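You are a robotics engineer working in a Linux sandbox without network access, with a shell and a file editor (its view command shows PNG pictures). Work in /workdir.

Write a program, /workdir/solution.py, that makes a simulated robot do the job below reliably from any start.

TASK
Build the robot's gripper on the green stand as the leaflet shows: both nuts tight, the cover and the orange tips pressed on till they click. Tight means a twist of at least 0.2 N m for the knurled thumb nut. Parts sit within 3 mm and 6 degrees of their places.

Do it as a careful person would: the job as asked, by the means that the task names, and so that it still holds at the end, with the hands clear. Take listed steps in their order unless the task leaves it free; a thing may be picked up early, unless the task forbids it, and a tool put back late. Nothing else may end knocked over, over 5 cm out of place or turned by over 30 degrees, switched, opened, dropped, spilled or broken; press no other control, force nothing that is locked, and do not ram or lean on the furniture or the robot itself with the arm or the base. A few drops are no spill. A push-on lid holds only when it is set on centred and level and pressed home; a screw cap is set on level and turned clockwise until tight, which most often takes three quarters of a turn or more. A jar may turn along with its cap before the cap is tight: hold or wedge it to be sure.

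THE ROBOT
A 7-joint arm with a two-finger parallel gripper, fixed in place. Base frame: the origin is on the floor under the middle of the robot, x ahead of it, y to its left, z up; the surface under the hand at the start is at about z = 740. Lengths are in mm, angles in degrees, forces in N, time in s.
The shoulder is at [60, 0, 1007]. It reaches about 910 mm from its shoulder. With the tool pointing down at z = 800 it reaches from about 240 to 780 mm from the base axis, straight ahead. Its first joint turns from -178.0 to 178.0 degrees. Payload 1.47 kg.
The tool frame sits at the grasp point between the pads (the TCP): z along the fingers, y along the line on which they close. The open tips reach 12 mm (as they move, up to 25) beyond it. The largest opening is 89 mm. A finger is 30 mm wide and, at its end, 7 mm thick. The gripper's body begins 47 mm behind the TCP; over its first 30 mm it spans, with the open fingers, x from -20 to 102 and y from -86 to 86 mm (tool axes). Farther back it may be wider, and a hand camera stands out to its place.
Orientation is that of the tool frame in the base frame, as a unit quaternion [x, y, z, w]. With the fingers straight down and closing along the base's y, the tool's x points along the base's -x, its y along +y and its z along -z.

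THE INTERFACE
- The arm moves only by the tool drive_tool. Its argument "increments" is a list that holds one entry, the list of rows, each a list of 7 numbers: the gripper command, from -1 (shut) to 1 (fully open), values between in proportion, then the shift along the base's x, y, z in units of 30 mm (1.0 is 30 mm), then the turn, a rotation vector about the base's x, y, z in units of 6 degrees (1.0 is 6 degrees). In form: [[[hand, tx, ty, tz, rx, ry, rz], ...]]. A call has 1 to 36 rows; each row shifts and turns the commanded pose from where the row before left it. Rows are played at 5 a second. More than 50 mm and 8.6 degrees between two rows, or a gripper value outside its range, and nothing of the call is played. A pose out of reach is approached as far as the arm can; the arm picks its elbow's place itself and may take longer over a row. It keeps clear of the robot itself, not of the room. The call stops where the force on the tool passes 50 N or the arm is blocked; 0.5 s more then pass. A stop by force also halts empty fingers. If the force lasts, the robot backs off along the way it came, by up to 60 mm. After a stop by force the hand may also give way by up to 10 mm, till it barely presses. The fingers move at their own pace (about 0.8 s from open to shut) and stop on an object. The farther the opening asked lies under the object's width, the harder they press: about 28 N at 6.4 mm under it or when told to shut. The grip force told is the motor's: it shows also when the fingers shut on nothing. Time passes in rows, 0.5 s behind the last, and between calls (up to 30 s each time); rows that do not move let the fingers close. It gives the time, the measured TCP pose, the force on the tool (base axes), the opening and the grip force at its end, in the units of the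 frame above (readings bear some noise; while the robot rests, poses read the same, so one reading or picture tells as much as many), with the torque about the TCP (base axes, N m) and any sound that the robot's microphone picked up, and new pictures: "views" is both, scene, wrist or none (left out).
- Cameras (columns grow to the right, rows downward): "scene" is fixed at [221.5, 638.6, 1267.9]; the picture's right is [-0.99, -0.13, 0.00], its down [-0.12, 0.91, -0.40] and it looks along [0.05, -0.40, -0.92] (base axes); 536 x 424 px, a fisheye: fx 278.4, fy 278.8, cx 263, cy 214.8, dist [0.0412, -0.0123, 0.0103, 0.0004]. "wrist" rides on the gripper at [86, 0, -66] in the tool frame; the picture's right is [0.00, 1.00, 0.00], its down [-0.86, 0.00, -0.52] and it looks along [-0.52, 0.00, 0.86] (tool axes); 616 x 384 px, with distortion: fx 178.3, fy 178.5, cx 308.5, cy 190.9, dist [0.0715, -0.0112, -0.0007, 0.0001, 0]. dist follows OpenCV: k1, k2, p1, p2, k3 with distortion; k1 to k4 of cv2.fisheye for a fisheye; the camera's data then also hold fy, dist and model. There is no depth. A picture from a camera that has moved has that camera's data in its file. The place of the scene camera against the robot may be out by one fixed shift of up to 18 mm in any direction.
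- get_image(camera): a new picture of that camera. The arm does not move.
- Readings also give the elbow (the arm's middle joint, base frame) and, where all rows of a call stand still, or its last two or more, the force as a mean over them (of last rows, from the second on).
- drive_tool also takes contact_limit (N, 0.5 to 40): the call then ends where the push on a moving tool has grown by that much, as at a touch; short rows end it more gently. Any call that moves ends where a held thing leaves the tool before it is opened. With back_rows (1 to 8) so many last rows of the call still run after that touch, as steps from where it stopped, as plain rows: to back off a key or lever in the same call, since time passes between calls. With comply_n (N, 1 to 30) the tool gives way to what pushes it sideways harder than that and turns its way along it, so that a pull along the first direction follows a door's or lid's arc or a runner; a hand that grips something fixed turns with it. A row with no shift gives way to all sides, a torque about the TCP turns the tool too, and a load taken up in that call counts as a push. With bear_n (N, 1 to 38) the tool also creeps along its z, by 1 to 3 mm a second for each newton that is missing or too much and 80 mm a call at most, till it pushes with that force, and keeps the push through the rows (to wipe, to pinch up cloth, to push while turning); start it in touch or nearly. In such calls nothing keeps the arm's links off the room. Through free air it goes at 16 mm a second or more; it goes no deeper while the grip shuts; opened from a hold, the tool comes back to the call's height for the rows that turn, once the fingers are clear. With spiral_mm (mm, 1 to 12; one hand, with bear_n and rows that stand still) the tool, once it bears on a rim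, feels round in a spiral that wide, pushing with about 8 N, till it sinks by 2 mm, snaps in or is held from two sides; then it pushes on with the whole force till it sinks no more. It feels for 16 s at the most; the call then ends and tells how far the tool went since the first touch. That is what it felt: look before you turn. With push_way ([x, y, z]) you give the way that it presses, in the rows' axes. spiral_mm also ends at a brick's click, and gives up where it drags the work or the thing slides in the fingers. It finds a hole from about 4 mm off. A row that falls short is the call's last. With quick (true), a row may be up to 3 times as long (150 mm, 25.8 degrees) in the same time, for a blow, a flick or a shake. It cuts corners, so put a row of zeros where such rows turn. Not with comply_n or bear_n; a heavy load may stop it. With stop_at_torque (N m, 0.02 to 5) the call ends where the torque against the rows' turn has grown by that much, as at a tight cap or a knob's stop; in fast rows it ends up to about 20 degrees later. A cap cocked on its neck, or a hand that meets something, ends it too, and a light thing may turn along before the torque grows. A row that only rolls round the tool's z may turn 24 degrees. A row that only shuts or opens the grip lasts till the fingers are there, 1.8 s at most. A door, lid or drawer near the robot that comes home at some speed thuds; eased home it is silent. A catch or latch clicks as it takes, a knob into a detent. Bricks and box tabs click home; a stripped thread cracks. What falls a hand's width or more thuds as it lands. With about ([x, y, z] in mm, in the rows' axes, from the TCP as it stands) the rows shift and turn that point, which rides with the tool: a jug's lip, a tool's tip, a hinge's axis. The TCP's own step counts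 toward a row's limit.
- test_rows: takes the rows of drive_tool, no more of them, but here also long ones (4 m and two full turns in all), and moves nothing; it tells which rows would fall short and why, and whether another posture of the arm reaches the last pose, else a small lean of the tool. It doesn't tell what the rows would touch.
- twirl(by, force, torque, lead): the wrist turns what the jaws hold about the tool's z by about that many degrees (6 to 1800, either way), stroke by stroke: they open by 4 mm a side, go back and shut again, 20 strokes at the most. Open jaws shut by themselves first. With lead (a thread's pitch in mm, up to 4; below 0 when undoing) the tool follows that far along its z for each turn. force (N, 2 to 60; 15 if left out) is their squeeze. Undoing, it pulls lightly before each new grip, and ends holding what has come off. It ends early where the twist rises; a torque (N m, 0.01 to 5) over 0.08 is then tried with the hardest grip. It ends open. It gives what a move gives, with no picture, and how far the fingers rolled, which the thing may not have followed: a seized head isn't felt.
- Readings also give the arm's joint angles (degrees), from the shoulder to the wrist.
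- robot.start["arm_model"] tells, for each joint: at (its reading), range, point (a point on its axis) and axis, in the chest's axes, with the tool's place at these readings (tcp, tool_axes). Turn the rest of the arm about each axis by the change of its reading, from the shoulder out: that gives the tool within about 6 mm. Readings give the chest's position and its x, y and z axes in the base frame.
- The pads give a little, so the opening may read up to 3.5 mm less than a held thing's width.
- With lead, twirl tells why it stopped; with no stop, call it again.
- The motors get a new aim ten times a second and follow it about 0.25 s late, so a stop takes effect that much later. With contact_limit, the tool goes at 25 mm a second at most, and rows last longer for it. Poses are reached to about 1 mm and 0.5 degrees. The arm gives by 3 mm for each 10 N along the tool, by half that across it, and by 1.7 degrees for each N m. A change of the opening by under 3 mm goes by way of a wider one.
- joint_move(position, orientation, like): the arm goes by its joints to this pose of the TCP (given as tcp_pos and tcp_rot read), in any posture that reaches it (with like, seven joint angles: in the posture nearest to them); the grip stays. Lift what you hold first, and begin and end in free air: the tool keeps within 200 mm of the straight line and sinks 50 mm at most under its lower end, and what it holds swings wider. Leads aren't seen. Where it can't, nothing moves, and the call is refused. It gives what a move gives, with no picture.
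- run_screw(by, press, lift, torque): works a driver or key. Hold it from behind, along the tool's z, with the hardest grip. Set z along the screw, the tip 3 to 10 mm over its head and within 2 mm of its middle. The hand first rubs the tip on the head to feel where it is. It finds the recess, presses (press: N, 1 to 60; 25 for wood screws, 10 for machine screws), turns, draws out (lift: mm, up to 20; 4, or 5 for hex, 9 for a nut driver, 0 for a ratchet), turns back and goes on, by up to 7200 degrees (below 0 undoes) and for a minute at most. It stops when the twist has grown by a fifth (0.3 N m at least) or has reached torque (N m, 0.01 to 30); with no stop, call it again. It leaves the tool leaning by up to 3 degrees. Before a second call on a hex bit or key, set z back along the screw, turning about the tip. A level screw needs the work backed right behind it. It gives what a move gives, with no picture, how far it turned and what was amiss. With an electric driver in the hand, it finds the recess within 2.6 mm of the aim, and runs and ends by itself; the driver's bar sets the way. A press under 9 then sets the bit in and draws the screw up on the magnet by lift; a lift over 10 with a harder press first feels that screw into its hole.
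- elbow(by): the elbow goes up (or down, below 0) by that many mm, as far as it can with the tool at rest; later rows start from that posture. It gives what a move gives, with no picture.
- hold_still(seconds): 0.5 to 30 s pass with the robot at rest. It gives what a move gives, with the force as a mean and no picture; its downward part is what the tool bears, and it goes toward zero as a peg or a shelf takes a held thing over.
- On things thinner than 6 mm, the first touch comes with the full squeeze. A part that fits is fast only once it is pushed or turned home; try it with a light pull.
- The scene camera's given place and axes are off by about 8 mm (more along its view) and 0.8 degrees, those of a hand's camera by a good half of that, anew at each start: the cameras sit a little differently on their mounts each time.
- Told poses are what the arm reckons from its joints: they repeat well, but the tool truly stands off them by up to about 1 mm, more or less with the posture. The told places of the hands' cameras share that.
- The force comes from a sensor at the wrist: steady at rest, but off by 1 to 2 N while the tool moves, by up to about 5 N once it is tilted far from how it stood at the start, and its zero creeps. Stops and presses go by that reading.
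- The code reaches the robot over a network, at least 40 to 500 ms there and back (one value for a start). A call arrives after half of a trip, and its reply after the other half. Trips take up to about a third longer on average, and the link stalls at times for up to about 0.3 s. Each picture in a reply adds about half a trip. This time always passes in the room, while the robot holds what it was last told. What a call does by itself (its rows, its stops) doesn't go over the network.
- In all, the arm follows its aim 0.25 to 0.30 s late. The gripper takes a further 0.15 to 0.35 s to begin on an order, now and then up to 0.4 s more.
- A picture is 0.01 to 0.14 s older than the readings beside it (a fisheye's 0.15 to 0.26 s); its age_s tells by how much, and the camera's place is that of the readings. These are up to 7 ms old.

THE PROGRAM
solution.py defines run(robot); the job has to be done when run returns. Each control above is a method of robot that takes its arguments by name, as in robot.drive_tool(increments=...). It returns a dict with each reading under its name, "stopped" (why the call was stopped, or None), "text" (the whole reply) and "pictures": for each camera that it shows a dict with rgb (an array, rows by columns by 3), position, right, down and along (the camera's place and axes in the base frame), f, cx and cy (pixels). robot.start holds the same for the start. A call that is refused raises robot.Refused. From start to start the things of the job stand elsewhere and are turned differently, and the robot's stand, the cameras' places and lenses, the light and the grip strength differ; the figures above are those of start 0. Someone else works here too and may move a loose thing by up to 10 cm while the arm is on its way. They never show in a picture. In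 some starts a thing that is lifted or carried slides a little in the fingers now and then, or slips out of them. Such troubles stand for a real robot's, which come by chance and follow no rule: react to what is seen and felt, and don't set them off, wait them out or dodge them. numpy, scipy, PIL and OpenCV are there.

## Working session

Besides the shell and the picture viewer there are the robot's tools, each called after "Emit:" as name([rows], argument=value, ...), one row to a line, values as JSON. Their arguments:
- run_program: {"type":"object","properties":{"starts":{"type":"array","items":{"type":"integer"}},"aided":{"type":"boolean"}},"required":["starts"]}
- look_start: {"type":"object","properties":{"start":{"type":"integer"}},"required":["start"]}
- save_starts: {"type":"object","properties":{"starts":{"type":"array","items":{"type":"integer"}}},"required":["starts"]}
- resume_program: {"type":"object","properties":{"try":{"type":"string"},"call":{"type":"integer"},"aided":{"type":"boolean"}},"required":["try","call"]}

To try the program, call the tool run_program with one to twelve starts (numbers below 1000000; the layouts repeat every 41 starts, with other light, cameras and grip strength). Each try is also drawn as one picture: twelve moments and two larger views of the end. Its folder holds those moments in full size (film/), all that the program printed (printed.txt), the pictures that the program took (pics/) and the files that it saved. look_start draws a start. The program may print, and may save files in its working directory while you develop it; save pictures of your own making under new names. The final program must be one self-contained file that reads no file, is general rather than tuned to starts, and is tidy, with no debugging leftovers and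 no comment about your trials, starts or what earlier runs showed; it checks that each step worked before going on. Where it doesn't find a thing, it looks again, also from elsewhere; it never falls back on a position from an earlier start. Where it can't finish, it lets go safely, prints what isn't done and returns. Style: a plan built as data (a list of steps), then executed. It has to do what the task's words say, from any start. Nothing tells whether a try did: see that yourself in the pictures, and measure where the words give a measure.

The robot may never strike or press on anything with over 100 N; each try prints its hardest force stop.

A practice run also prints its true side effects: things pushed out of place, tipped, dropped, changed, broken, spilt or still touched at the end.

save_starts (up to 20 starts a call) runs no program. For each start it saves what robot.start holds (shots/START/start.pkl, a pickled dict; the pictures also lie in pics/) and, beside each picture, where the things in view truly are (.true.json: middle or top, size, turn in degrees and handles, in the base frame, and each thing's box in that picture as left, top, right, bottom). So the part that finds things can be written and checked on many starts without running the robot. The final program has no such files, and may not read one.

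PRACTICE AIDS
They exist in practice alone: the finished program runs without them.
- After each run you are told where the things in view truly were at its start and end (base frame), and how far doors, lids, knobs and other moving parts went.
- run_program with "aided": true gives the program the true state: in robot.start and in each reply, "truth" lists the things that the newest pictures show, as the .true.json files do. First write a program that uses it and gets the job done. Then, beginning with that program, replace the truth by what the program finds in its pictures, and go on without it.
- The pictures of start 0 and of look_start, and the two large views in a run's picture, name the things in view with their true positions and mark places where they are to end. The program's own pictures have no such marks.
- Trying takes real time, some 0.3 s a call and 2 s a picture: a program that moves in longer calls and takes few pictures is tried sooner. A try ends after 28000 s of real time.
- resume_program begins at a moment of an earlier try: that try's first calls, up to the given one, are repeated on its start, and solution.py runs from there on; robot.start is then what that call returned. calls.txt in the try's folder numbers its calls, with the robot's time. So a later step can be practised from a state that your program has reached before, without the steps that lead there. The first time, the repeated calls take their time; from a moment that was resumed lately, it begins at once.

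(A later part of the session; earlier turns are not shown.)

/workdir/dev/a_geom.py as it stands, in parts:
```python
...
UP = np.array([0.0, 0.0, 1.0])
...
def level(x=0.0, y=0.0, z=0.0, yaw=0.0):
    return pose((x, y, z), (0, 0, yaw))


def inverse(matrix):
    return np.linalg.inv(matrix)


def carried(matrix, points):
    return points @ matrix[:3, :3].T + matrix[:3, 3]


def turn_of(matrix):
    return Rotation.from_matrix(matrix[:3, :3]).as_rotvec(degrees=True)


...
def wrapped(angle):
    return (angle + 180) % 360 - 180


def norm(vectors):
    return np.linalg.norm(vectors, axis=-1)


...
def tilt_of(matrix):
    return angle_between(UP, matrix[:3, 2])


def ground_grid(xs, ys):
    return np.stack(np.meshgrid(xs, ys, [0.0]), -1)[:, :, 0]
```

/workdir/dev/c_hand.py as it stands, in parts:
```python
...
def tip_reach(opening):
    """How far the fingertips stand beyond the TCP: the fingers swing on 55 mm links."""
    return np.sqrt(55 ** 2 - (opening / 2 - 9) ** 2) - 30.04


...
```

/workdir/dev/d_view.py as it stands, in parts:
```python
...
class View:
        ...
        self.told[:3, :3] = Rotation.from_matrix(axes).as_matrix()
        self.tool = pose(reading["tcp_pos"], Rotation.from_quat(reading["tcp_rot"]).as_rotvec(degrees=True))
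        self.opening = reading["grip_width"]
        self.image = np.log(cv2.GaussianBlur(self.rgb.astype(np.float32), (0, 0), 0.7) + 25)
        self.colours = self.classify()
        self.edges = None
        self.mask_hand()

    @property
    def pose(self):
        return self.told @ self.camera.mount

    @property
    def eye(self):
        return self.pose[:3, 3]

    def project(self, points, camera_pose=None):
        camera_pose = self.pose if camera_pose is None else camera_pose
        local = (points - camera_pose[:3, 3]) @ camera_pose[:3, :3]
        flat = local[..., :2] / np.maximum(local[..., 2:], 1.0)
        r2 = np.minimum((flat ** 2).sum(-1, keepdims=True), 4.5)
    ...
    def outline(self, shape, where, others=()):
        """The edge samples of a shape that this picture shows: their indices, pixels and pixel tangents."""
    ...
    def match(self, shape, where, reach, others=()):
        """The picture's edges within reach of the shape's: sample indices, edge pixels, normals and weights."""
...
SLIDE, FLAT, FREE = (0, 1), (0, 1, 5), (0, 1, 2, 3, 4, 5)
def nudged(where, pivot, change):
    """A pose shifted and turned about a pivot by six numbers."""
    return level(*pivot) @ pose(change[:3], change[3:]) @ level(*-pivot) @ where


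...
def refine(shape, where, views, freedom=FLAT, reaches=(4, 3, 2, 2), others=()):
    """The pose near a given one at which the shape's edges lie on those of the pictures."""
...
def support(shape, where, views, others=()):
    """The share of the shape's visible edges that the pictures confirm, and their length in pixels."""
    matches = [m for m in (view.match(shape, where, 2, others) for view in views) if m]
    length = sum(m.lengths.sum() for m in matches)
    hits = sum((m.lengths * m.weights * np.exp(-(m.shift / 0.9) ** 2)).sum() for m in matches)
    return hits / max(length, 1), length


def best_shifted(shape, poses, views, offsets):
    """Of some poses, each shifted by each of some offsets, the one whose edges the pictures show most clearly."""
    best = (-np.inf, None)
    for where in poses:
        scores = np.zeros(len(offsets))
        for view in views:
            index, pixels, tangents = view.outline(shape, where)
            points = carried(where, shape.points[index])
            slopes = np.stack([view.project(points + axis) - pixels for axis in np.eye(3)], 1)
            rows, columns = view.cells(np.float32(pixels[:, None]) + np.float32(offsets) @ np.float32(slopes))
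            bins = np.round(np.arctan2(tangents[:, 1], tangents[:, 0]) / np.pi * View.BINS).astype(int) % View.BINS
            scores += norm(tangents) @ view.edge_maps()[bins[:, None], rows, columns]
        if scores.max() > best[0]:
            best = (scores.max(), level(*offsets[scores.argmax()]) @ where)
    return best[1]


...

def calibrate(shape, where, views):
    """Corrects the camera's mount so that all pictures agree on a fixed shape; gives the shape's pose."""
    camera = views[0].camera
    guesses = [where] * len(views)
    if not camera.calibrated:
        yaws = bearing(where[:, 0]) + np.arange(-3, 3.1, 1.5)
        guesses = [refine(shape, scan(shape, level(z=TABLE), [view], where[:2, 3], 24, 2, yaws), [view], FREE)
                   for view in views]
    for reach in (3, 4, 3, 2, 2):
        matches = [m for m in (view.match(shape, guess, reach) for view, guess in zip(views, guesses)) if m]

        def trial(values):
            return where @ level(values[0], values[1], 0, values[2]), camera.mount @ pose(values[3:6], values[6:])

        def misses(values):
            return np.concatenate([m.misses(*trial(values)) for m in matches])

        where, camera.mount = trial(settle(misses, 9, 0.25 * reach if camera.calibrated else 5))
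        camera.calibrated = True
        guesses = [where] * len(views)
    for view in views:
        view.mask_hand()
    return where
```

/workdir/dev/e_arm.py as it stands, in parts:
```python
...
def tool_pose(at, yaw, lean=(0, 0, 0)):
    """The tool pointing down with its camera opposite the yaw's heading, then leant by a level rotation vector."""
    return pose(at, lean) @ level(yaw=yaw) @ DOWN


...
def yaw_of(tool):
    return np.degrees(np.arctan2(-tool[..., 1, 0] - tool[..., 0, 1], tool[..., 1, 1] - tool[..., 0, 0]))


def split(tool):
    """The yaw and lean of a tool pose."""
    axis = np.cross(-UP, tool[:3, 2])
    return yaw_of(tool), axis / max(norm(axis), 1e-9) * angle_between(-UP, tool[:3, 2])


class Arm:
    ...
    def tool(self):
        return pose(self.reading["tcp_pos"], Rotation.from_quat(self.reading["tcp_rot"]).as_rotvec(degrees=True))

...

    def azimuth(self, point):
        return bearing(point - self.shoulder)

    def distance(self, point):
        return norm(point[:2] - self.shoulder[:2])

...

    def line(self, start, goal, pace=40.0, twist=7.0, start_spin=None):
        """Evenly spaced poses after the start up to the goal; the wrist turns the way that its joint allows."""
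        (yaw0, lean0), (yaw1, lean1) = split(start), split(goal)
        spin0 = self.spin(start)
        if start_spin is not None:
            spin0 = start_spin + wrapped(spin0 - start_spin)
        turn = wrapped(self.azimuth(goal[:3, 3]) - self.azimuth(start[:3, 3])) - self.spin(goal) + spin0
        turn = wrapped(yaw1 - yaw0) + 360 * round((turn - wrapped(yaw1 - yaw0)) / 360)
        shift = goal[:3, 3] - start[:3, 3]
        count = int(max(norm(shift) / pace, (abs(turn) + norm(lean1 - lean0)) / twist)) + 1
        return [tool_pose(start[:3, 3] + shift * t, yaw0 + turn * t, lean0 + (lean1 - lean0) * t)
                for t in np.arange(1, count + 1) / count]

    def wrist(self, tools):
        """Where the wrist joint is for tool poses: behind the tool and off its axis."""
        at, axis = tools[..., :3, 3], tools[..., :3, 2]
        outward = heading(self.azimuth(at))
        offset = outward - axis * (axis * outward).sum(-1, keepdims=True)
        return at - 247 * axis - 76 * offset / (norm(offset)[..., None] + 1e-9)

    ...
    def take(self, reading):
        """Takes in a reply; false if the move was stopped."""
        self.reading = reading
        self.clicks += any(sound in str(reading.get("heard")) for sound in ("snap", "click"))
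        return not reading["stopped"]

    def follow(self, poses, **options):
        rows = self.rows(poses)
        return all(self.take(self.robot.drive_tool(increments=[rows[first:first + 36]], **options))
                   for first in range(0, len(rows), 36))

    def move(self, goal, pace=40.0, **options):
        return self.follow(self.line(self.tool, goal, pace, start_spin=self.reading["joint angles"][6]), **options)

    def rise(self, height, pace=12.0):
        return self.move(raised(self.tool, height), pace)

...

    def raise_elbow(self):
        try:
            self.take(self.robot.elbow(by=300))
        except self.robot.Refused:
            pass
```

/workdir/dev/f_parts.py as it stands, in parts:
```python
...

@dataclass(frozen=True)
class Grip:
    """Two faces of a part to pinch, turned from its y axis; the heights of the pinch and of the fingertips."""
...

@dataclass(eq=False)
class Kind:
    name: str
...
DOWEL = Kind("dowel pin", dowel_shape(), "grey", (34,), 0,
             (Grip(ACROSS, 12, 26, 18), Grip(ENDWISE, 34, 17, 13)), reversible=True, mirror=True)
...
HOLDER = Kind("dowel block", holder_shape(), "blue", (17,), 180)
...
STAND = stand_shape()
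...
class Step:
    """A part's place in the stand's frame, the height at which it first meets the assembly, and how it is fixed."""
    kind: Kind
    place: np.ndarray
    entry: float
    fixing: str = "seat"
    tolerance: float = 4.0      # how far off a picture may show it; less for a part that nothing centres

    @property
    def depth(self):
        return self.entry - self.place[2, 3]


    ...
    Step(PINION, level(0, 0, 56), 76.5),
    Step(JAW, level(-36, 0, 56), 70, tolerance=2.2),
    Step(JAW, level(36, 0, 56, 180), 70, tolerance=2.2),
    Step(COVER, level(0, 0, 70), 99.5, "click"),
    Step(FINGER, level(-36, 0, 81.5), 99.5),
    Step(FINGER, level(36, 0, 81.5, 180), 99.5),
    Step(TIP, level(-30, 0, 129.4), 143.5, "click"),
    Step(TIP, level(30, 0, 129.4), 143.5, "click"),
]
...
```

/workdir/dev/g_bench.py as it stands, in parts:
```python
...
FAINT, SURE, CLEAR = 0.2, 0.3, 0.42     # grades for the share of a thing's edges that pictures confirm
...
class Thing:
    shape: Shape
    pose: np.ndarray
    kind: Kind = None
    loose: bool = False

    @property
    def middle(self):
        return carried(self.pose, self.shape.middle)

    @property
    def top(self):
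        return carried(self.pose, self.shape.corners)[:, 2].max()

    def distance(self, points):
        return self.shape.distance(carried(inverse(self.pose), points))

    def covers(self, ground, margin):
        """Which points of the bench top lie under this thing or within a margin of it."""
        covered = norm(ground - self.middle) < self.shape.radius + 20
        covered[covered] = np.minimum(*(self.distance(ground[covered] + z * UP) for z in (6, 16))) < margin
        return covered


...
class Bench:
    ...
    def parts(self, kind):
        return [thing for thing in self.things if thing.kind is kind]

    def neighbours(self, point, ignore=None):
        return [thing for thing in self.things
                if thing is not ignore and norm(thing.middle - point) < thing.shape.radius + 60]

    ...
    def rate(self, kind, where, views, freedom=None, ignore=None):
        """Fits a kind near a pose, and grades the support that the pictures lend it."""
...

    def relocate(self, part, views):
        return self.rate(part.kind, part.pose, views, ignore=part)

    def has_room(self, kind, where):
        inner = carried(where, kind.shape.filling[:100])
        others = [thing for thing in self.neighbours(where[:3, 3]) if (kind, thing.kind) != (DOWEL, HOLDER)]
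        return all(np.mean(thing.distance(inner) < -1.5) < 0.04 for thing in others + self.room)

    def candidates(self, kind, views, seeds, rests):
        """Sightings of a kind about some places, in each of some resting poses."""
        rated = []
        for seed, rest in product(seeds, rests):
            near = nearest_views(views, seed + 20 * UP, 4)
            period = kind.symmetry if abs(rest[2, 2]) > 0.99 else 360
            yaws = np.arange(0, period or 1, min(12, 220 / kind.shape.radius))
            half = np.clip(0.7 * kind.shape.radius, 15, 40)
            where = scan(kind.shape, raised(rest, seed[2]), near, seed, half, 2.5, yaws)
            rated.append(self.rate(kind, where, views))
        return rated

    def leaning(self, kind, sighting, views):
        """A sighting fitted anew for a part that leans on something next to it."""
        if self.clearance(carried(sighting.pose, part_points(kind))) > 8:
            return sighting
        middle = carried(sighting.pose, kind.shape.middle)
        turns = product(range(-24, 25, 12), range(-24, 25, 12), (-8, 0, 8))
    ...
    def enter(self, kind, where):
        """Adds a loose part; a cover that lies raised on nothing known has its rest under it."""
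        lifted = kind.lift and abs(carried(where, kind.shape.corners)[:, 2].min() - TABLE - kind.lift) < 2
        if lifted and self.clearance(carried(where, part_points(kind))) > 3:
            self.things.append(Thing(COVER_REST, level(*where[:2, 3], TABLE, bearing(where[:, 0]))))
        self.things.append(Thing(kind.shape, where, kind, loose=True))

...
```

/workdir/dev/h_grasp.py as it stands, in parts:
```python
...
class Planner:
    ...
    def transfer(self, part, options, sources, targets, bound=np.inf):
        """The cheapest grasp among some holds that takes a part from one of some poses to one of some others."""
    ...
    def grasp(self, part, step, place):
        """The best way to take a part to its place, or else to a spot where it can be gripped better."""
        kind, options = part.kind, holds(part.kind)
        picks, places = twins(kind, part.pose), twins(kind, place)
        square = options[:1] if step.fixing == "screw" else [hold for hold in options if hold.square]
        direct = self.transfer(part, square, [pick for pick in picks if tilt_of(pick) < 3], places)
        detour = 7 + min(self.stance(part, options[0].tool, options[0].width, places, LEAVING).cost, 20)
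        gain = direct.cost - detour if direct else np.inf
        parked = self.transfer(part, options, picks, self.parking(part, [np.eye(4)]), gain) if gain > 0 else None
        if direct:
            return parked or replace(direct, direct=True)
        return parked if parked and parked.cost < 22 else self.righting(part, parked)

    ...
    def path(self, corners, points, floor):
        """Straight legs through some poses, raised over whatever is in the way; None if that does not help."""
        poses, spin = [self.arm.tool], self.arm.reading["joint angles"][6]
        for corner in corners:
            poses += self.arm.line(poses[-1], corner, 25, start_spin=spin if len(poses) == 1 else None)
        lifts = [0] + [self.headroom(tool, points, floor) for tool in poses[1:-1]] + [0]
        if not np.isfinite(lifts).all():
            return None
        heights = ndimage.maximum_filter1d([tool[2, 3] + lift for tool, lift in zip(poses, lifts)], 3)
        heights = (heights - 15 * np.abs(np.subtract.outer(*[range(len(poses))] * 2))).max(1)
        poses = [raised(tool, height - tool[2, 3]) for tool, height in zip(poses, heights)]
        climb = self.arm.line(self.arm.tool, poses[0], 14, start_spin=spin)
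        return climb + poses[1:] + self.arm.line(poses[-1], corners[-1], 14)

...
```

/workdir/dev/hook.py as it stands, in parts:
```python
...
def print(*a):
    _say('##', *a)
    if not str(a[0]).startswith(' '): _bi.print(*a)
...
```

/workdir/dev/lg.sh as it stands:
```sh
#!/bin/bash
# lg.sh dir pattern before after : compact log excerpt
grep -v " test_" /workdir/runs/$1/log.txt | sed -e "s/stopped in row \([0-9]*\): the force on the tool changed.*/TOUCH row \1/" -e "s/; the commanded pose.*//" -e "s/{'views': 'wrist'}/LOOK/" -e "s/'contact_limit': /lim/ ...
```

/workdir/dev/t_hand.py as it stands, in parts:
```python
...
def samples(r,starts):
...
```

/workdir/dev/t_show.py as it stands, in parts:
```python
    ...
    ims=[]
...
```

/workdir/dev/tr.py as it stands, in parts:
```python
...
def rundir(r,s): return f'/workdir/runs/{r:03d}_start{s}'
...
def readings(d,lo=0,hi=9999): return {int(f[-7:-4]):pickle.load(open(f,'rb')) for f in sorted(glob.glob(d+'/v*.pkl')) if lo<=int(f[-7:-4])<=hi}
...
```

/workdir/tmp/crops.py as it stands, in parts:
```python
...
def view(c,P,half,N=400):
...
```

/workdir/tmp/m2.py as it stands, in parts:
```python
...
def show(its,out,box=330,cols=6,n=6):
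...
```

```bash
cd /workdir/dev; W=200 ./lg.sh 018_start110 "grasp housing" 0 34 1; ls ../runs/018_start110 | head -5; ls ../runs/018_start110/pics | wc -l
```

```text
## grasp housing [-186.0, -149.2, 23.0] y170 t0 direct True lean 0/0 to t0 w56 h0.0 p0.2 q0.4
109 210.7 12  [-185.3, -150.5, 97.4] y169.9 t0.4 F [-0.4, -0.5, -0.2] w 70.0 j7 -51.4 
110 211.8 2 LOOK [-185.1, -150.2, 97.4] y169.8 t0.2 F [-0.2, -0.5, -0.3] w 70.0 j7 -51.4 
## relocate housing 0.31 [0.8, 1.0, 0.0] TRUTH d[29.5, -5.5, 1.0] yaw0.3 tilt0
113 216.9 12 {lim4.0} [-186.3, -147.8, 39.0] y169.8 t0.2 F [-0.3, -0.4, -0.1] w 70.0 j7 -41.8 
114 218.0 2 LOOK [-186.3, -147.8, 39.1] y169.8 t0.2 F [-0.3, -0.3, -0.2] w 70.0 j7 -41.8 
## relocate housing 0.23 [-0.0, 0.9, 0.0] TRUTH d[30.2, -6.2, 1.0] yaw0.3 tilt0
116 221.1 1  [-186.1, -147.8, 36.0] y169.8 t0.2 F [-0.4, -0.9, -0.2] w 56.0 j7 -41.2 
117 222.2 2  [-186.1, -147.8, 36.0] y169.8 t0.2 F [-0.2, -2.2, 1.1] w 56.0 j7 -41.2 
118 223.6 3  [-186.6, -147.3, 47.3] y169.9 t0.5 F [-0.2, -0.5, -5.5] w 56.0 j7 -43.5 
120 227.1 13  [1.3, 0.1, 98.3] y179.7 t0.4 F [-0.1, -0.6, -5.3] w 56.0 j7 -81.2 
121 228.2 2 LOOK [1.4, 0.1, 98.6] y179.7 t0.4 F [-0.2, -0.7, -5.5] w 56.0 j7 -81.2 
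## hand housing TRUTH d[30.7, -0.6, 0.4] yaw0.4 tilt1 tool x [-1.0, 0.0, -0.0]
## gap 33.8 [0.5, -0.3]
123 231.8 15 {lim4.0} [1.0, -0.0, 85.5] y-179.7 t0.1 F [-0.3, -0.5, -5.2] w 56.0 j7 -81.4 TOUCH row 8
## gap 19.5 [0.1, -0.0]
124 233.5 5 {'bear_n': 8} [1.1, 1.1, 85.2] y-179.6 t0.2 F [-1.1, -1.3, 2.4] w 56.0 j7 -81.5 
## gap 19.2 [0.3, 1.2]
125 250.4 5 {'bear_n': 8, 'spiral_mm': 4} [1.8, 1.6, 85.4] y-180.0 t0.1 F [-1.3, 0.3, 2.9] w 56.0 j7 -80.7 the tool went since the first touch: [0.7, -0.1, -0.2]
## gap 19.4 [1.1, 1.7]
126 251.8 3  [2.5, 0.1, 97.7] y-179.5 t0.1 F [-0.1, -0.7, -5.6] w 56.0 j7 -82.4 
## Setback: the housing did not go in.
128 255.8 14  [-211.8, -124.7, 49.4] y134.9 t0.2 F [-0.3, -0.6, -5.3] w 56.0 j7 -4.5 
129 256.9 2 LOOK [-211.8, -124.4, 49.7] y134.9 t0.2 F [-0.2, -0.3, -5.7] w 56.0 j7 -4.6 
## hand housing TRUTH d[21.8, -22.5, 0.3] yaw0.2 tilt1 tool x [-0.7, 0.7, -0.0]
## gap 13.7 [-0.3, 0.0]
130 259.3 8 {lim3.0} [-212.0, -124.0, 37.5] y134.9 t0.2 F [-0.2, -0.4, -5.6] w 56.0 j7 -3.0 TOUCH row 7
131 260.2 1  [-212.1, -123.9, 37.6] y134.9 t0.2 F [-0.1, -0.5, -5.4] w 56.0 j7 -3.0 
132 261.5 1  [-212.0, -123.8, 37.7] y134.9 t0.2 F [-0.2, -0.5, -0.3] w 66.1 j7 -3.0 
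133 263.8 8  [-211.6, -124.2, 97.1] y134.9 t0.3 F [-0.1, -0.9, -0.4] w 66.1 j7 -10.1 
## lose housing [-213.0, -123.0, 25.0]
135 269.4 19  [-229.5, -119.9, 103.5] y-107.5 t0.2 F [-0.1, -0.5, -0.2] w 8.0 j7 -123.0 
136 270.5 2 LOOK [-229.5, -119.9, 103.6] y-107.5 t0.1 F [-0.4, -0.5, -0.2] w 8.0 j7 -122.9 
138 274.9 17  [-227.6, -94.8, 87.7] y169.0 t18.1 F [0.0, -0.9, -0.1] w 8.0 j7 -45.4 
139 276.0 2 LOOK [-227.4, -95.0, 87.3] y169.0 t18.1 F [0.2, -1.1, -0.1] w 8.0 j7 -45.5 
calls.txt
film
film.png
log.txt
pics
180
```

```bash
cd /workdir/dev; cat > t_rel.py <<'E'
import re,glob,sys,collections,numpy as np
D=collections.defaultdict(list)
for f in sorted(glob.glob('../runs/%s_*/log.txt'%sys.argv[1])):
    k=0
    for l in open(f):
        if l.startswith('## grasp'): k=0
        if l.startswith('## gap'): k=5
        m=re.match(r'## relocate (.*?) ([\d.]+) \[(.*?)\] (?:TRUTH d\[(.*?)\])?',l)
        if m:
            e=np.linalg.norm(eval('['+m[4]+']')[:2]) if m[4] else 0
            D[m[1],min(k,2)].append((float(m[2]),e)); k+=1
for key in sorted(D):
    a=np.array(D[key]); g=a[a[:,1]<3]; print(key,len(a),'good',np.percentile(g[:,0],[0,10,50]).round(2),'err',np.percentile(g[:,1],[50,90]).round(1),'bad',a[a[:,1]>=3].round(2).tolist()[:8])
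E
python t_rel.py 018
```

```text
('centring ring', 0) 13 good [0.43 0.47 0.52] err [1.  1.8] bad []
('centring ring', 1) 13 good [0.39 0.41 0.48] err [1.1 1.5] bad [[0.45, 3.02]]
('centring ring', 2) 12 good [0.36 0.39 0.55] err [0.9 1.7] bad []
('cover', 0) 10 good [0.54 0.55 0.67] err [0.9 1.3] bad []
('cover', 1) 10 good [0.52 0.53 0.68] err [0.8 1.4] bad []
('cover', 2) 10 good [0.66 0.67 0.74] err [0.6 1.3] bad []
('dowel pin', 0) 24 good [0.29 0.33 0.4 ] err [0.8 1.8] bad []
('dowel pin', 1) 24 good [0.42 0.47 0.54] err [1.  1.7] bad []
('dowel pin', 2) 24 good [0.37 0.43 0.48] err [0.9 1.3] bad [[0.4, 3.35], [0.43, 3.4]]
('finger', 0) 23 good [0.52 0.54 0.6 ] err [1.1 1.4] bad []
('finger', 1) 23 good [0.45 0.48 0.58] err [1.  1.8] bad []
('finger', 2) 20 good [0.33 0.49 0.6 ] err [1.  1.5] bad []
('housing', 0) 16 good [0.59 0.64 0.7 ] err [1.  1.6] bad [[0.31, 30.01]]
('housing', 1) 16 good [0.46 0.51 0.62] err [0.8 1.5] bad [[0.23, 30.83]]
('housing', 2) 12 good [0.53 0.55 0.61] err [0.8 1.2] bad []
('jaw', 0) 21 good [0.48 0.57 0.69] err [1.1 2. ] bad []
('jaw', 1) 21 good [0.47 0.54 0.65] err [1.4 2. ] bad []
('jaw', 2) 20 good [0.48 0.54 0.63] err [0.7 1.3] bad []
('orange tip', 0) 24 good [0.59 0.61 0.69] err [0.7 1.1] bad []
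('orange tip', 1) 24 good [0.5  0.55 0.63] err [0.8 1.3] bad [[0.02, 93.43]]
('orange tip', 2) 21 good [0.44 0.48 0.56] err [1.3 2.2] bad [[0.21, 3.54]]
('pinion', 0) 12 good [0.47 0.48 0.58] err [0.9 1.7] bad []
('pinion', 1) 12 good [0.45 0.46 0.5 ] err [0.8 1.5] bad []
('pinion', 2) 10 good [0.31 0.36 0.46] err [1.1 1.2] bad []
('thumb nut', 0) 51 good [0.48 0.55 0.63] err [1.  1.5] bad [[0.02, 75.81]]
('thumb nut', 1) 50 good [0.46 0.57 0.64] err [0.9 1.5] bad []
('thumb nut', 2) 21 good [0.54 0.57 0.63] err [0.8 1.2] bad []
```

```bash
cd /workdir/dev; grep -E "twirl|elbow" ../runs/018_start111/log.txt | cut -c1-330 | head -14; echo; grep -E "twirl" ../runs/018_start10[0-4]/log.txt | cut -c23-300 | head -24; python - <<'E'
from tr import *
r=readings(rundir(18,111))
for n in list(r)[::6]: print(n,r[n]['joint angles'],r[n]['elbow'])
E
```

```text
6 12.2 elbow  {'by': 300} [298.3, 379.3, 1020.3] F [0.2, 0.0, -0.1] w 7.2 j7 1.2 out of reach, approached as far as the arm can: row 1
266 641.0 twirl  {'by': 1800, 'force': 15, 'torque': 0.3, 'lead': 1.25} [-85.3, -0.3, 97.5] y-75.5 t0.8 F [0.0, -0.3, 0.3] w 38.9 j7 175.0 fingers rolled: 1140.0 | strokes: 7
267 680.9 twirl  {'by': 1800, 'force': 15, 'torque': 0.3, 'lead': 1.25} [-85.2, -1.4, 96.6] y-103.9 t0.5 F [-0.1, -0.6, 0.1] w 25.9 j7 175.4 fingers rolled: 180.0 | strokes: 8 | stopped: the arm has no room for the strokes
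268 702.7 twirl  {'by': 1800, 'force': 15, 'torque': 0.3, 'lead': 1.25} [-85.3, -1.4, 96.7] y-103.9 t0.5 F [0.0, -0.6, 0.1] w 25.9 j7 175.4 fingers rolled: 0.0 | strokes: 3 | stopped: the arm has no room for the strokes
269 723.3 twirl  {'by': 1800, 'force': 15, 'torque': 0.3, 'lead': 1.25} [-85.3, -1.4, 96.8] y-104.0 t0.5 F [0.0, -0.5, 0.3] w 25.9 j7 175.4 fingers rolled: 0.0 | strokes: 3 | stopped: the arm has no room for the strokes
270 739.4 twirl  {'by': 1800, 'force': 15, 'torque': 0.3, 'lead': 1.25} [-85.3, -1.4, 97.0] y-104.0 t0.5 F [0.0, -0.4, 0.3] w 25.9 j7 175.4 fingers rolled: 0.0 | strokes: 3 | stopped: the arm has no room for the strokes
275 755.3 elbow  {'by': 300} [-85.1, -1.9, 115.5] y-104.1 t0.5 F [-0.2, -0.4, 0.3] w 25.9 j7 -150.1 out of reach, approached as far as the arm can: row 1

og.txt:149 315.6 twirl  {'by': 1800, 'force': 15, 'torque': 0.3, 'lead': 1.25} [-84.4, -0.6, 94.8] y-75.6 t1.0 F [0.1, -0.1, 0.2] w 38.6 j7 175.1 fingers rolled: 1140.0 | strokes: 7
og.txt:150 379.0 twirl  {'by': 1800, 'force': 15, 'torque': 0.3, 'lead': 1.25} [-84.5, 0.1, 94.8] y-65.8 t0.9 F [0.5, -0.6, 0.8] w 38.6 j7 169.6 fingers rolled: 890.0 | strokes: 6
og.txt:151 403.9 twirl  {'by': 1800, 'force': 15, 'torque': 0.3, 'lead': 1.25} [-84.8, -1.2, 95.3] y44.5 t0.7 F [-0.2, -0.1, 0.0] w 38.6 j7 68.4 fingers rolled: 115.0 | strokes: 3 | stopped: the twist at the wrist rose to the torque asked for
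og.txt:207 552.4 twirl  {'by': 1800, 'force': 15, 'torque': 0.3, 'lead': 1.25} [85.2, 0.7, 95.8] y-95.4 t0.7 F [-0.3, -0.1, -0.3] w 38.6 j7 175.4 fingers rolled: 1160.0 | strokes: 7
og.txt:208 614.5 twirl  {'by': 1800, 'force': 15, 'torque': 0.3, 'lead': 1.25} [85.6, 0.6, 92.7] y-96.2 t1.3 F [0.1, 0.0, -0.3] w 38.6 j7 175.2 fingers rolled: 900.0 | strokes: 6
og.txt:209 638.1 twirl  {'by': 1800, 'force': 15, 'torque': 0.3, 'lead': 1.25} [85.7, -0.4, 93.0] y-7.4 t1.3 F [-0.1, -0.1, -0.2] w 38.6 j7 94.9 fingers rolled: 85.0 | strokes: 3 | stopped: the twist at the wrist rose to the torque asked for
og.txt:144 359.3 twirl  {'by': 1800, 'force': 15, 'torque': 0.3, 'lead': 1.25} [-84.9, 0.4, 96.3] y-55.0 t0.9 F [-0.2, -0.1, -0.3] w 38.9 j7 151.4 fingers rolled: 1120.0 | strokes: 7
og.txt:145 422.4 twirl  {'by': 1800, 'force': 15, 'torque': 0.3, 'lead': 1.25} [-85.2, 0.2, 93.8] y-55.2 t0.6 F [0.1, 0.2, 0.0] w 38.9 j7 153.0 fingers rolled: 900.0 | strokes: 6
og.txt:146 447.8 twirl  {'by': 1800, 'force': 15, 'torque': 0.3, 'lead': 1.25} [-85.5, 0.7, 93.9] y42.7 t0.4 F [-0.3, 0.0, -0.1] w 38.9 j7 55.2 fingers rolled: 115.0 | strokes: 3 | stopped: the twist at the wrist rose to the torque asked for
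og.txt:168 547.2 twirl  {'by': 1800, 'force': 15, 'torque': 0.3, 'lead': 1.25} [84.4, 0.6, 97.3] y-85.8 t0.6 F [0.0, 0.0, 0.2] w 38.9 j7 159.4 fingers rolled: 1000.0 | strokes: 7
og.txt:169 609.4 twirl  {'by': 1800, 'force': 15, 'torque': 0.3, 'lead': 1.25} [84.8, 0.6, 94.5] y-86.4 t0.8 F [-0.3, -0.2, -0.2] w 38.9 j7 158.1 fingers rolled: 900.0 | strokes: 6
og.txt:170 644.6 twirl  {'by': 1800, 'force': 15, 'torque': 0.3, 'lead': 1.25} [85.0, 1.3, 93.6] y80.2 t1.3 F [-0.1, -0.2, -0.2] w 38.9 j7 -7.7 fingers rolled: 231.0 | strokes: 4 | stopped: the twist at the wrist rose to the torque asked for
og.txt:144 312.9 twirl  {'by': 1800, 'force': 15, 'torque': 0.3, 'lead': 1.25} [-84.8, 0.8, 96.5] y-45.8 t0.6 F [0.2, 0.4, -0.1] w 38.9 j7 157.5 fingers rolled: 1110.0 | strokes: 7
og.txt:145 374.5 twirl  {'by': 1800, 'force': 15, 'torque': 0.3, 'lead': 1.25} [-85.3, 0.4, 94.1] y-45.8 t0.3 F [-0.1, 0.9, 1.1] w 38.9 j7 157.9 fingers rolled: 900.0 | strokes: 6
og.txt:146 399.1 twirl  {'by': 1800, 'force': 15, 'torque': 0.3, 'lead': 1.25} [-84.0, 0.8, 94.7] y31.7 t0.4 F [0.0, 0.5, 0.0] w 38.9 j7 84.7 fingers rolled: 134.0 | strokes: 3 | stopped: the twist at the wrist rose to the torque asked for
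og.txt:199 550.4 twirl  {'by': 1800, 'force': 15, 'torque': 0.3, 'lead': 1.25} [84.8, 0.3, 96.8] y-95.3 t0.2 F [0.0, 0.4, -0.1] w 38.9 j7 175.2 fingers rolled: 1160.0 | strokes: 7
og.txt:200 613.8 twirl  {'by': 1800, 'force': 15, 'torque': 0.3, 'lead': 1.25} [84.7, 0.9, 93.9] y-95.7 t0.2 F [-0.1, 0.4, -0.2] w 38.9 j7 175.5 fingers rolled: 900.0 | strokes: 6
og.txt:201 638.0 twirl  {'by': 1800, 'force': 15, 'torque': 0.3, 'lead': 1.25} [85.0, 0.9, 94.4] y44.3 t0.7 F [-0.2, 0.2, -0.1] w 38.9 j7 48.2 fingers rolled: 93.0 | strokes: 3 | stopped: the twist at the wrist rose to the torque asked for
og.txt:147 311.1 twirl  {'by': 1800, 'force': 15, 'torque': 0.3, 'lead': 1.25} [-83.7, 0.5, 97.9] y-64.9 t0.0 F [0.2, 0.2, -0.4] w 38.9 j7 169.4 fingers rolled: 1130.0 | strokes: 7
og.txt:148 373.9 twirl  {'by': 1800, 'force': 15, 'torque': 0.3, 'lead': 1.25} [-84.1, 0.3, 96.5] y-55.4 t0.2 F [-0.1, 0.2, -0.4] w 39.6 j7 162.6 fingers rolled: 890.0 | strokes: 6
og.txt:149 398.3 twirl  {'by': 1800, 'force': 15, 'torque': 0.3, 'lead': 1.25} [-83.8, 0.7, 96.5] y31.7 t0.4 F [-0.2, 0.5, -0.6] w 38.9 j7 82.7 fingers rolled: 133.0 | strokes: 3 | stopped: the twist at the wrist rose to the torque asked for
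og.txt:202 464.0 twirl  {'by': 1800, 'force': 15, 'torque': 0.3, 'lead': 1.25} [-85.0, -0.4, 96.1] y-85.3 t0.4 F [0.0, -0.1, 0.3] w 38.8 j7 175.3 fingers rolled: 1151.0 | strokes: 7
og.txt:203 526.5 twirl  {'by': 1800, 'force': 15, 'torque': 0.3, 'lead': 1.25} [-85.1, -0.7, 94.5] y-86.3 t0.5 F [-0.3, -0.1, 0.3] w 38.8 j7 175.5 fingers rolled: 900.0 | strokes: 6
og.txt:204 550.5 twirl  {'by': 1800, 'force': 15, 'torque': 0.3, 'lead': 1.25} [-85.3, -0.5, 94.9] y-4.0 t0.6 F [-0.1, -0.1, 0.6] w 38.8 j7 102.6 fingers rolled: 85.0 | strokes: 3 | stopped: the twist at the wrist rose to the torque asked for
3 [86.9, -3.1, 0.5, 112.2, 0.0, 70.9, -92.7] [62.2, 35.9, 1302.1]
17 [73.5, 20.4, -11.5, 111.2, 5.3, 49.0, 121.0] [113.1, 141.0, 1264.0]
35 [58.6, -34.1, -3.8, 156.5, -2.4, 57.5, 2.4] [0.3, -105.1, 1279.0]
54 [87.8, 15.2, -31.5, 124.4, 11.3, 30.7, 120.5] [91.9, 119.0, 1278.1]
72 [39.2, 12.9, 25.3, 131.6, -28.5, 6.6, 22.5] [131.9, 88.1, 1282.2]
90 [0.4, -17.0, 7.5, 149.2, 3.4, 37.7, -2.6] [24.1, 6.7, 1301.9]
114 [31.1, 22.1, 32.6, 115.5, -16.5, 46.7, 12.9] [175.2, 101.9, 1262.0]
140 [50.1, 45.1, 30.1, 89.2, -26.5, 52.8, 14.2] [194.1, 201.0, 1182.0]
169 [66.5, 60.8, 19.0, 62.8, -30.8, 29.4, 59.3] [156.0, 264.0, 1107.2]
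200 [-19.6, -8.1, 52.5, 144.9, 9.7, 40.5, 123.9] [64.9, 42.0, 1302.1]
224 [16.2, 22.4, 43.9, 117.5, -20.6, 47.8, -62.6] [190.9, 76.0, 1263.1]
249 [93.3, 30.7, -12.1, 104.7, 5.2, 14.4, 124.4] [60.1, 194.2, 1233.0]
285 [103.4, 24.9, -40.5, 110.6, 19.9, 51.3, -13.4] [56.0, 163.0, 1256.0]
313 [111.7, 12.4, -41.5, 119.5, 16.5, 38.8, -140.4] [54.9, 107.2, 1284.8]
331 [119.1, 31.2, -39.4, 110.1, 50.6, 19.3, -36.4] [-1.9, 179.0, 1236.9]
349 [129.4, -41.8, -107.0, 121.0, -79.4, 33.3, 53.3] [229.8, -128.0, 1214.9]
379 [133.2, 36.5, -75.6, 115.8, 48.6, 46.1, 96.0] [-29.0, 170.2, 1235.1]
409 [93.5, 41.8, -61.7, 110.2, 59.8, 33.8, 89.3] [92.9, 216.0, 1209.0]
427 [80.9, 34.6, -42.5, 111.6, 52.4, 16.5, 10.9] [125.9, 189.9, 1226.0]
445 [116.8, -27.8, -39.0, 149.9, -23.1, 48.7, 17.6] [135.1, -75.0, 1284.9]
465 [103.7, 22.0, -36.8, 120.1, 22.2, 26.4, 112.9] [54.9, 151.8, 1263.1]
494 [27.4, 14.6, 41.7, 118.1, -12.4, 35.3, -119.3] [142.9, 82.0, 1280.9]
521 [-8.2, 33.9, 50.5, 111.7, -46.8, 26.7, -96.0] [254.9, 13.0, 1232.0]
539 [52.1, 11.6, 13.7, 133.0, -13.7, 4.7, 10.5] [117.1, 93.9, 1284.1]
557 [15.7, -17.1, -8.1, 149.3, -3.3, 37.6, 2.3] [27.1, -17.0, 1301.9]
576 [35.4, 25.3, 34.2, 110.8, -18.3, 49.6, 4.2] [177.2, 119.1, 1253.1]
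```

```bash
cd /workdir/dev; W=230 ./lg.sh 018_start111 "^266 " 9 16 1; python - <<'E'
from tr import *
r=readings(rundir(18,111),240,290)
for n in list(r): print(n,r[n]['joint angles'],r[n]['elbow'])
E
```

```text
258 564.2 2  [-224.2, -197.1, 52.9] y134.8 t0.3 F [-0.1, -1.3, 2.7] w 25.9 j7 8.2 
259 565.6 3  [-223.5, -196.8, 62.1] y134.8 t0.4 F [-0.2, -0.4, -0.8] w 25.9 j7 7.7 
261 569.3 13  [-85.1, -0.3, 115.4] y165.1 t0.1 F [-0.1, -0.3, -0.6] w 25.9 j7 -49.9 
262 570.5 2 LOOK [-85.2, -0.5, 115.0] y165.1 t0.1 F [0.0, -0.4, -0.6] w 25.9 j7 -49.9 
## hand thumb nut TRUTH d[0.2, -0.5, -0.1] yaw-0.0 tilt0 tool x [-1.0, 0.3, -0.0]
## gap 22.2 [-0.5, -0.3]
264 574.0 11 {lim4.0} [-84.9, -0.7, 100.6] y165.1 t0.1 F [-0.3, -0.8, 0.5] w 25.9 j7 -49.6 TOUCH row 8
## gap 7.7 [-0.1, -0.6]
265 575.6 4 {'bear_n': 4} [-84.9, -0.7, 100.6] y165.1 t0.1 F [-1.0, -2.1, 4.5] w 25.9 j7 -49.6 
266 641.0 twirl  {'by': 1800, 'force': 15, 'torque': 0.3, 'lead': 1.25} [-85.3, -0.3, 97.5] y-75.5 t0.8 F [0.0, -0.3, 0.3] w 38.9 j7 175.0 fingers rolled: 1140.0 | strokes: 7
267 680.9 twirl  {'by': 1800, 'force': 15, 'torque': 0.3, 'lead': 1.25} [-85.2, -1.4, 96.6] y-103.9 t0.5 F [-0.1, -0.6, 0.1] w 25.9 j7 175.4 fingers rolled: 180.0 | strokes: 8 | stopped: the arm has no room for the strokes
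268 702.7 twirl  {'by': 1800, 'force': 15, 'torque': 0.3, 'lead': 1.25} [-85.3, -1.4, 96.7] y-103.9 t0.5 F [0.0, -0.6, 0.1] w 25.9 j7 175.4 fingers rolled: 0.0 | strokes: 3 | stopped: the arm has no room for the strokes
269 723.3 twirl  {'by': 1800, 'force': 15, 'torque': 0.3, 'lead': 1.25} [-85.3, -1.4, 96.8] y-104.0 t0.5 F [0.0, -0.5, 0.3] w 25.9 j7 175.4 fingers rolled: 0.0 | strokes: 3 | stopped: the arm has no room for the strokes
270 739.4 twirl  {'by': 1800, 'force': 15, 'torque': 0.3, 'lead': 1.25} [-85.3, -1.4, 97.0] y-104.0 t0.5 F [0.0, -0.4, 0.3] w 25.9 j7 175.4 fingers rolled: 0.0 | strokes: 3 | stopped: the arm has no room for the strokes
271 747.4 36  [-85.1, -1.2, 96.9] y145.3 t0.6 F [0.7, -0.4, 0.7] w 26.4 j7 -55.9 
272 751.4 16  [-85.2, -1.2, 96.5] y-104.1 t0.5 F [0.0, -0.5, 0.3] w 25.9 j7 -156.9 
274 753.9 3  [-84.9, -1.8, 115.7] y-104.1 t0.5 F [-0.2, -0.3, 0.2] w 25.9 j7 -155.6 
275 755.3 elbow  {'by': 300} [-85.1, -1.9, 115.5] y-104.1 t0.5 F [-0.2, -0.4, 0.3] w 25.9 j7 -150.1 out of reach, approached as far as the arm can: row 1
## lose thumb nut [-86.0, -1.0, 62.0]
## Setback: the thumb nut does not get tight.
277 757.8 7  [-107.8, 17.7, 129.9] y-120.3 t15.9 F [0.2, -0.8, 0.3] w 8.4 j7 -138.1 
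278 759.0 2 LOOK [-107.8, 17.8, 130.0] y-120.1 t15.7 F [0.3, -0.7, 0.3] w 8.4 j7 -138.1 
280 767.4 36  [-83.3, 27.0, 129.8] y3.6 t15.9 F [0.3, -0.2, 0.3] w 8.4 j7 79.7 
281 769.0 4  [-80.8, 28.2, 130.2] y-16.4 t16.1 F [0.4, 0.0, 0.4] w 8.4 j7 97.9 
282 770.2 2 LOOK [-80.7, 28.3, 129.5] y-16.3 t16.1 F [0.1, -0.2, 0.1] w 8.4 j7 97.8 
## sight thumb nut 0.46 [-84.9, -0.1, 61.2] y52 t1 TRUTH d[-0.3, -0.9, -0.2] yaw0.0 tilt0
240 [40.2, 42.6, 49.1, 100.5, -56.5, 26.2, -90.6] [205.2, 175.0, 1199.0]
243 [50.8, 38.1, 28.2, 107.8, -46.8, 10.2, -14.2] [178.0, 184.0, 1208.8]
246 [77.1, 39.1, 4.9, 99.7, -21.6, 11.2, 62.2] [106.1, 221.1, 1200.8]
249 [93.3, 30.7, -12.1, 104.7, 5.2, 14.4, 124.4] [60.1, 194.2, 1233.0]
252 [77.3, 7.8, 16.0, 131.3, -3.5, 40.9, 5.9] [65.9, 90.9, 1290.0]
255 [77.7, 13.6, 15.4, 132.8, -6.7, 34.0, 8.3] [72.0, 117.8, 1280.0]
262 [56.4, 19.9, 11.1, 111.0, -5.1, 49.6, -49.9] [134.1, 128.8, 1264.9]
278 [85.1, 15.4, -17.8, 120.6, 13.5, 29.6, -138.1] [86.9, 124.0, 1276.1]
282 [126.5, 32.1, -65.0, 118.4, 44.7, 38.0, 97.8] [-6.0, 169.0, 1243.1]
285 [103.4, 24.9, -40.5, 110.6, 19.9, 51.3, -13.4] [56.0, 163.0, 1256.0]
287 [102.4, 26.5, -39.1, 111.4, 21.3, 49.1, -14.3] [56.0, 171.1, 1251.1]
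```

```bash
cd /workdir/dev; export OMP_NUM_THREADS=1; cat > t_hand2.py <<'E'
from t_hand import *
def est2(shape,where,view,turns):
    pivot = carried(view.tool, (tip_reach(view.opening) - 4) * UP)
    across = view.tool[:3, 1]
    down = across * across[2] - UP
    poses = [nudged(level(*slide * down) @ where, pivot, [0, 0, 0, *turn * across]) for slide in range(0, 15, 3) for turn in turns]
    seen = best_shifted(shape, poses, [view], np.outer(np.arange(-1.5, 1.6, 0.5), down))
    return (carried(seen @ inverse(where), pivot) - pivot) @ down,norm(turn_of(seen @ inverse(where))),support(shape,seen,[view])[0]
N=0
for s,n,k,v,held,t,rd in samples(int(sys.argv[1]),map(int,sys.argv[2:])):
    w=v.tool@held; N+=1; a=support(k.shape,w,[v])[0]
    e0=est2(k.shape,w,v,range(-2,3,2)); e1=est2(k.shape,w,v,range(-24,25,2))
    real=t and (abs(eval(t[1:t.index(']')+1])[2])>2.5 or int(t.split('tilt')[1])%177>4)
    if real or e0[0]>3.2 or e1[0]>3.2 or e1[1]>5: print(s,n,k.name[:6],'lean%d sup %.2f'%(180-tilt_of(v.tool),a),'| %.1f %.0f %.2f'%e0,'| %.1f %.0f %.2f'%e1,'REAL' if real else '',t)
print(N)
E
python t_hand2.py 18 100 101 102 103 104 105 > ../tmp/h1.txt & python t_hand2.py 18 106 107 108 109 110 111 > ../tmp/h2.txt; wait; cat ../tmp/h1.txt ../tmp/h2.txt
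```

```text
102 335 orange lean0 sup 0.18 | -1.5 2 0.27 | 3.4 18 0.44  d[0.0, -0.9, 0.5] yaw0.0 tilt0 
102 338 orange lean18 sup 0.44 | -1.5 2 0.54 | -1.5 4 0.76 REAL d[-1.3, 1.7, 4.3] yaw0.1 tilt18 
102 364 orange lean0 sup 0.40 | -0.5 2 0.42 | 3.4 14 0.45  d[0.6, 0.2, 0.7] yaw-0.8 tilt1 
102 389 orange lean0 sup 0.41 | -0.5 0 0.48 | 2.9 14 0.35  d[0.2, -0.2, -0.2] yaw-0.3 tilt1 
103 169 thumb  lean34 sup 0.59 | 1.5 2 0.71 | 1.9 18 0.78  d[1.1, 0.4, 0.5] yaw-0.0 tilt1 
103 172 thumb  lean51 sup 0.74 | -1.0 0 0.75 | -1.0 0 0.75 REAL d[0.1, 4.7, 2.0] yaw-0.0 tilt18 
104 422 orange lean0 sup 0.60 | -1.5 2 0.48 | -1.5 6 0.59  d[-0.0, 0.3, 0.3] yaw0.3 tilt1 
105 222 pinion lean0 sup 0.44 | 0.0 2 0.47 | 0.5 6 0.37  d[-0.4, 0.9, 0.6] yaw-0.0 tilt1 
105 350 orange lean0 sup 0.47 | 0.0 2 0.52 | 3.9 14 0.53  d[0.0, -0.0, -0.4] yaw1.2 tilt1 
85
106 314 orange lean0 sup 0.33 | -0.5 2 0.47 | -0.0 6 0.41  d[-0.9, 0.3, -0.6] yaw-0.2 tilt1 
107 332 orange lean0 sup 0.43 | -1.0 0 0.41 | 3.4 16 0.45  d[0.5, -0.2, -0.4] yaw0.2 tilt0 
108 118 housin lean0 sup 0.29 | 4.0 0 0.64 | 4.0 0 0.64 REAL d[1.1, 0.4, -2.7] yaw0.0 tilt0 
108 259 pinion lean9 sup 0.48 | -1.5 2 0.63 | -0.5 14 0.30  d[1.4, 0.4, 0.0] yaw-0.0 tilt0 
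109 227 pinion lean0 sup 0.64 | 0.5 2 0.64 | 1.0 8 0.46  d[0.1, -0.3, 0.5] yaw-0.0 tilt0 
109 383 orange lean0 sup 0.30 | -1.5 0 0.47 | 2.9 16 0.38  d[0.5, -0.4, -0.4] yaw0.2 tilt1 
110 129 housin lean0 sup 0.10 | -0.5 2 0.12 | 12.5 24 0.12  d[21.8, -22.5, 0.3] yaw0.2 tilt1 
110 368 finger lean0 sup 0.28 | -0.0 0 0.28 | 9.7 16 0.22  d[-0.7, 0.0, 0.3] yaw-0.1 tilt0 
111 190 housin lean33 sup 0.43 | 1.0 0 0.46 | 1.5 10 0.44  d[0.6, -0.8, -0.8] yaw-1.3 tilt2 
74
```

```bash
cd /workdir/dev; mkdir -p ../bak/v18; cp [a-i]_*.py hook.py ../bak/v18/; cat > /tmp/ed1.py <<'E'
import re
def sub(f,a,b,n=1):
    s=open(f).read(); assert s.count(a)>=1,(f,a); assert n!=1 or s.count(a)==1,(f,a,s.count(a)); open(f,'w').write(s.replace(a,b))
def between(f,a,b,new):
    s=open(f).read(); i=s.index(a); j=s.index(b,i) if b else len(s); open(f,'w').write(s[:i]+new+s[j:])
E
cat > /tmp/ed2.py <<'E'
exec(open('/tmp/ed1.py').read())
f='e_arm.py'
between(f,'    def line(','    def wrist(','''    def line(self, start, goal, pace=40.0, spin=None):
        """Evenly spaced poses after the start up to the goal.

        The tool turns the short way or, if the last joint's angle at the start is given, the way that it allows."""
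        (yaw0, lean0), (yaw1, lean1) = split(start), split(goal)
        turn, shift = wrapped(yaw1 - yaw0), goal[:3, 3] - start[:3, 3]
        if spin is not None:
            swing = wrapped(self.azimuth(goal[:3, 3]) - self.azimuth(start[:3, 3]))
            turn += 360 * round((swing + spin + wrapped(self.spin(start) - spin) - self.spin(goal) - turn) / 360)
        count = int(max(norm(shift) / pace, (abs(turn) + norm(lean1 - lean0)) / 7)) + 1
        return [tool_pose(start[:3, 3] + shift * t, yaw0 + turn * t, lean0 + (lean1 - lean0) * t)
                for t in np.arange(1, count + 1) / count]

''')
sub(f,'''        return self.follow(self.line(self.tool, goal, pace, start_spin=self.reading["joint angles"][6]), **options)
''','''        return self.follow(self.line(self.tool, goal, pace), **options)

    def swing(self, goal):
        """A move in which the wrist may turn a long way."""
        return self.follow(self.line(self.tool, goal, spin=self.joints[6]))
''')
sub(f,'''    def azimuth(self, point):''','''    @property
    def joints(self):
        return self.reading["joint angles"]

    def azimuth(self, point):''')
between(f,'    def raise_elbow',None,'''    def raise_elbow(self):
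        with suppress(self.robot.Refused):
            self.take(self.robot.elbow(by=300))

    def untwist(self, hub):
        """Brings the arm back to its plain posture; if raising the elbow is not enough, at a point in free air."""
        if abs(self.joints[2]) > 35:
            self.raise_elbow()
        if max(abs(self.joints[2]), abs(self.joints[4])) > 80:
            self.rise(hub[2] - self.tool[2, 3], 25)
            self.move(tool_pose(hub, yaw_of(self.tool)))
            plain = Rotation.from_matrix(tool_pose(hub, self.azimuth(hub) - 180)[:3, :3]).as_quat()
            like = [float(self.azimuth(hub)), 10, 0, 110, 0, 60, 0]
            with suppress(self.robot.Refused):
                self.take(self.robot.joint_move(position=hub.tolist(), orientation=plain.tolist(), like=like))
''')
f='h_grasp.py'
sub(f,'''        poses, spin = [self.arm.tool], self.arm.reading["joint angles"][6]
        for corner in corners:
            poses += self.arm.line(poses[-1], corner, 25, start_spin=spin if len(poses) == 1 else None)
''','''        poses, spin = [self.arm.tool], self.arm.joints[6]
        for corner in corners:
            poses += self.arm.line(poses[-1], corner, 25, spin)
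            spin = self.arm.spin(corner)
''')
sub(f,'''        climb = self.arm.line(self.arm.tool, poses[0], 14, start_spin=spin)
        return climb + poses[1:]''','''        return self.arm.line(self.arm.tool, poses[0], 14) + poses[1:]''')
sub(f,'''        direct = self.transfer(part, square, [pick for pick in picks if tilt_of(pick) < 3], places)
''','''        direct = self.transfer(part, square, [pick for pick in picks if tilt_of(pick) < 3], places)
        if part.step:
            return direct and replace(direct, direct=True)
''')
f='d_view.py'
sub(f,'def best_shifted(shape, poses, views, offsets):','def best_shifted(shape, poses, views, offsets, others=()):')
sub(f,'index, pixels, tangents = view.outline(shape, where)\n','index, pixels, tangents = view.outline(shape, where, others)\n')
between(f,'    poses = [nudged(level(*slide * down)','\n\ndef calibrate','''    for turns, margin in ((range(-2, 3, 2), 0.1), (range(-24, 25, 2), 0.33)):
        poses = [nudged(level(*slide * down) @ where, pivot, [0, 0, 0, *turn * across])
                 for slide in range(0, 15, 3) for turn in turns]
        seen = best_shifted(shape, poses, [view], np.outer(np.arange(-1.5, 1.6, 0.5), down))
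        slide = (carried(seen @ inverse(where), pivot) - pivot) @ down
        moved = slide > 3.2 or norm(turn_of(seen @ inverse(where))) > 5
        if moved and support(shape, seen, [view])[0] > support(shape, where, [view])[0] + margin:
            return seen
    return None
''')
f='f_parts.py'
sub(f,'@dataclass(frozen=True)\nclass Step:','@dataclass(eq=False)\nclass Step:')
sub(f,'    tolerance: float = 4.0      # how far off a picture may show it; less for a part that nothing centres\n','    jaw: str = None         # the jaw with which it slides along the housing\n')
sub(f,'level(-36, 0, 56), 70, tolerance=2.2)','level(-36, 0, 56), 70, jaw="left")')
sub(f,'level(36, 0, 56, 180), 70, tolerance=2.2)','level(36, 0, 56, 180), 70, jaw="right")')
sub(f,'level(-36, 0, 81.5), 99.5)','level(-36, 0, 81.5), 99.5, jaw="left")')
sub(f,'level(36, 0, 81.5, 180), 99.5)','level(36, 0, 81.5, 180), 99.5, jaw="right")')
sub(f,'level(-30, 0, 129.4), 143.5, "click")','level(-30, 0, 129.4), 143.5, "click", jaw="left")')
sub(f,'level(30, 0, 129.4), 143.5, "click")','level(30, 0, 129.4), 143.5, "click", jaw="right")')
f='g_bench.py'
sub(f,'    loose: bool = False\n','    step: Step = None       # the step in which it has been fitted\n')
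sub(f,'Thing(kind.shape, where, kind, loose=True)','Thing(kind.shape, where, kind)')
between(f,'    def relocate(','    def candidates(','''    def relocate(self, part, views):
        """A sighting of a known part; where the pictures show it poorly, it is also looked for close by."""
        seen = self.rate(part.kind, part.pose, views, ignore=part)
        if seen.score > CLEAR:
            return seen
        poses = [nudged(part.pose, part.middle, [0, 0, 0, 0, 0, yaw]) for yaw in range(-15, 16, 5)]
        shifts = ground_grid(*[np.arange(-45, 46, 2.5)] * 2).reshape(-1, 3)
        moved = self.rate(part.kind, best_shifted(part.shape, poses, views, shifts), views, ignore=part)
        return moved if moved.score > max(CLEAR, seen.score + 0.2) and self.has_room(part.kind, moved.pose, part) else seen

    def drift(self, part, view):
        """How far a fitted part has slid along the stand, measured against the stand; None if it does not show."""
        along = self.frame[:3, 0]
        where = refine(STAND, self.frame, [view], others=self.things[1:]) @ part.step.place
        shifts = np.outer(np.arange(-10, 10.1, 0.5), along)
        shifted = best_shifted(part.shape, [where], [view], shifts, self.neighbours(part.middle, part))
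        seen = self.rate(part.kind, shifted, [view], SLIDE, part)
        return (seen.pose - where)[:3, 3] @ along if seen.score > FAINT else None

    def has_room(self, kind, where, ignore=None):
        inner = carried(where, kind.shape.filling[:100])
        others = [thing for thing in self.neighbours(where[:3, 3], ignore) if (kind, thing.kind) != (DOWEL, HOLDER)]
        return all(np.mean(thing.distance(inner) < -1.5) < 0.04 for thing in others + self.room)

''')
sub(f,'''    def neighbours(self''','''    def loose(self, kind):
        return [part for part in self.parts(kind) if not part.step]

    def pending(self, steps):
        return [step for step in steps if not any(thing.step is step for thing in self.things)]

    def riders(self):
        """The topmost fitted part of each jaw."""
        fitted = sorted((thing for thing in self.things if thing.step and thing.step.jaw), key=lambda thing: thing.top)
        return list({part.step.jaw: part for part in fitted}.values())

    def neighbours(self''')
E
python /tmp/ed2.py; grep -n "start_spin\|loose\|tolerance" [a-i]_*.py
```

```text
g_bench.py:121:    def loose(self, kind):
g_bench.py:240:        """Adds a loose part; a cover that lies raised on nothing known has its rest under it."""
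i_job.py:5:ABOVE_PARTS = 72    # mm over the bench: the empty hand passes over every loose part
i_job.py:51:        """A pose raised until the fingertips are over a height and over all loose parts."""
i_job.py:345:        if seen.score > SURE and norm((seen.pose - part.pose)[:3, 3]) > step.tolerance:
i_job.py:348:        part.loose = False
i_job.py:354:                and mismatch(part.kind, raised(part.pose, -gap), place) < step.tolerance + 0.5)
i_job.py:361:        parts = [part for part in self.bench.parts(step.kind) if part.loose]
i_job.py:364:            if not any(part.loose for part in self.bench.parts(step.kind)):
```

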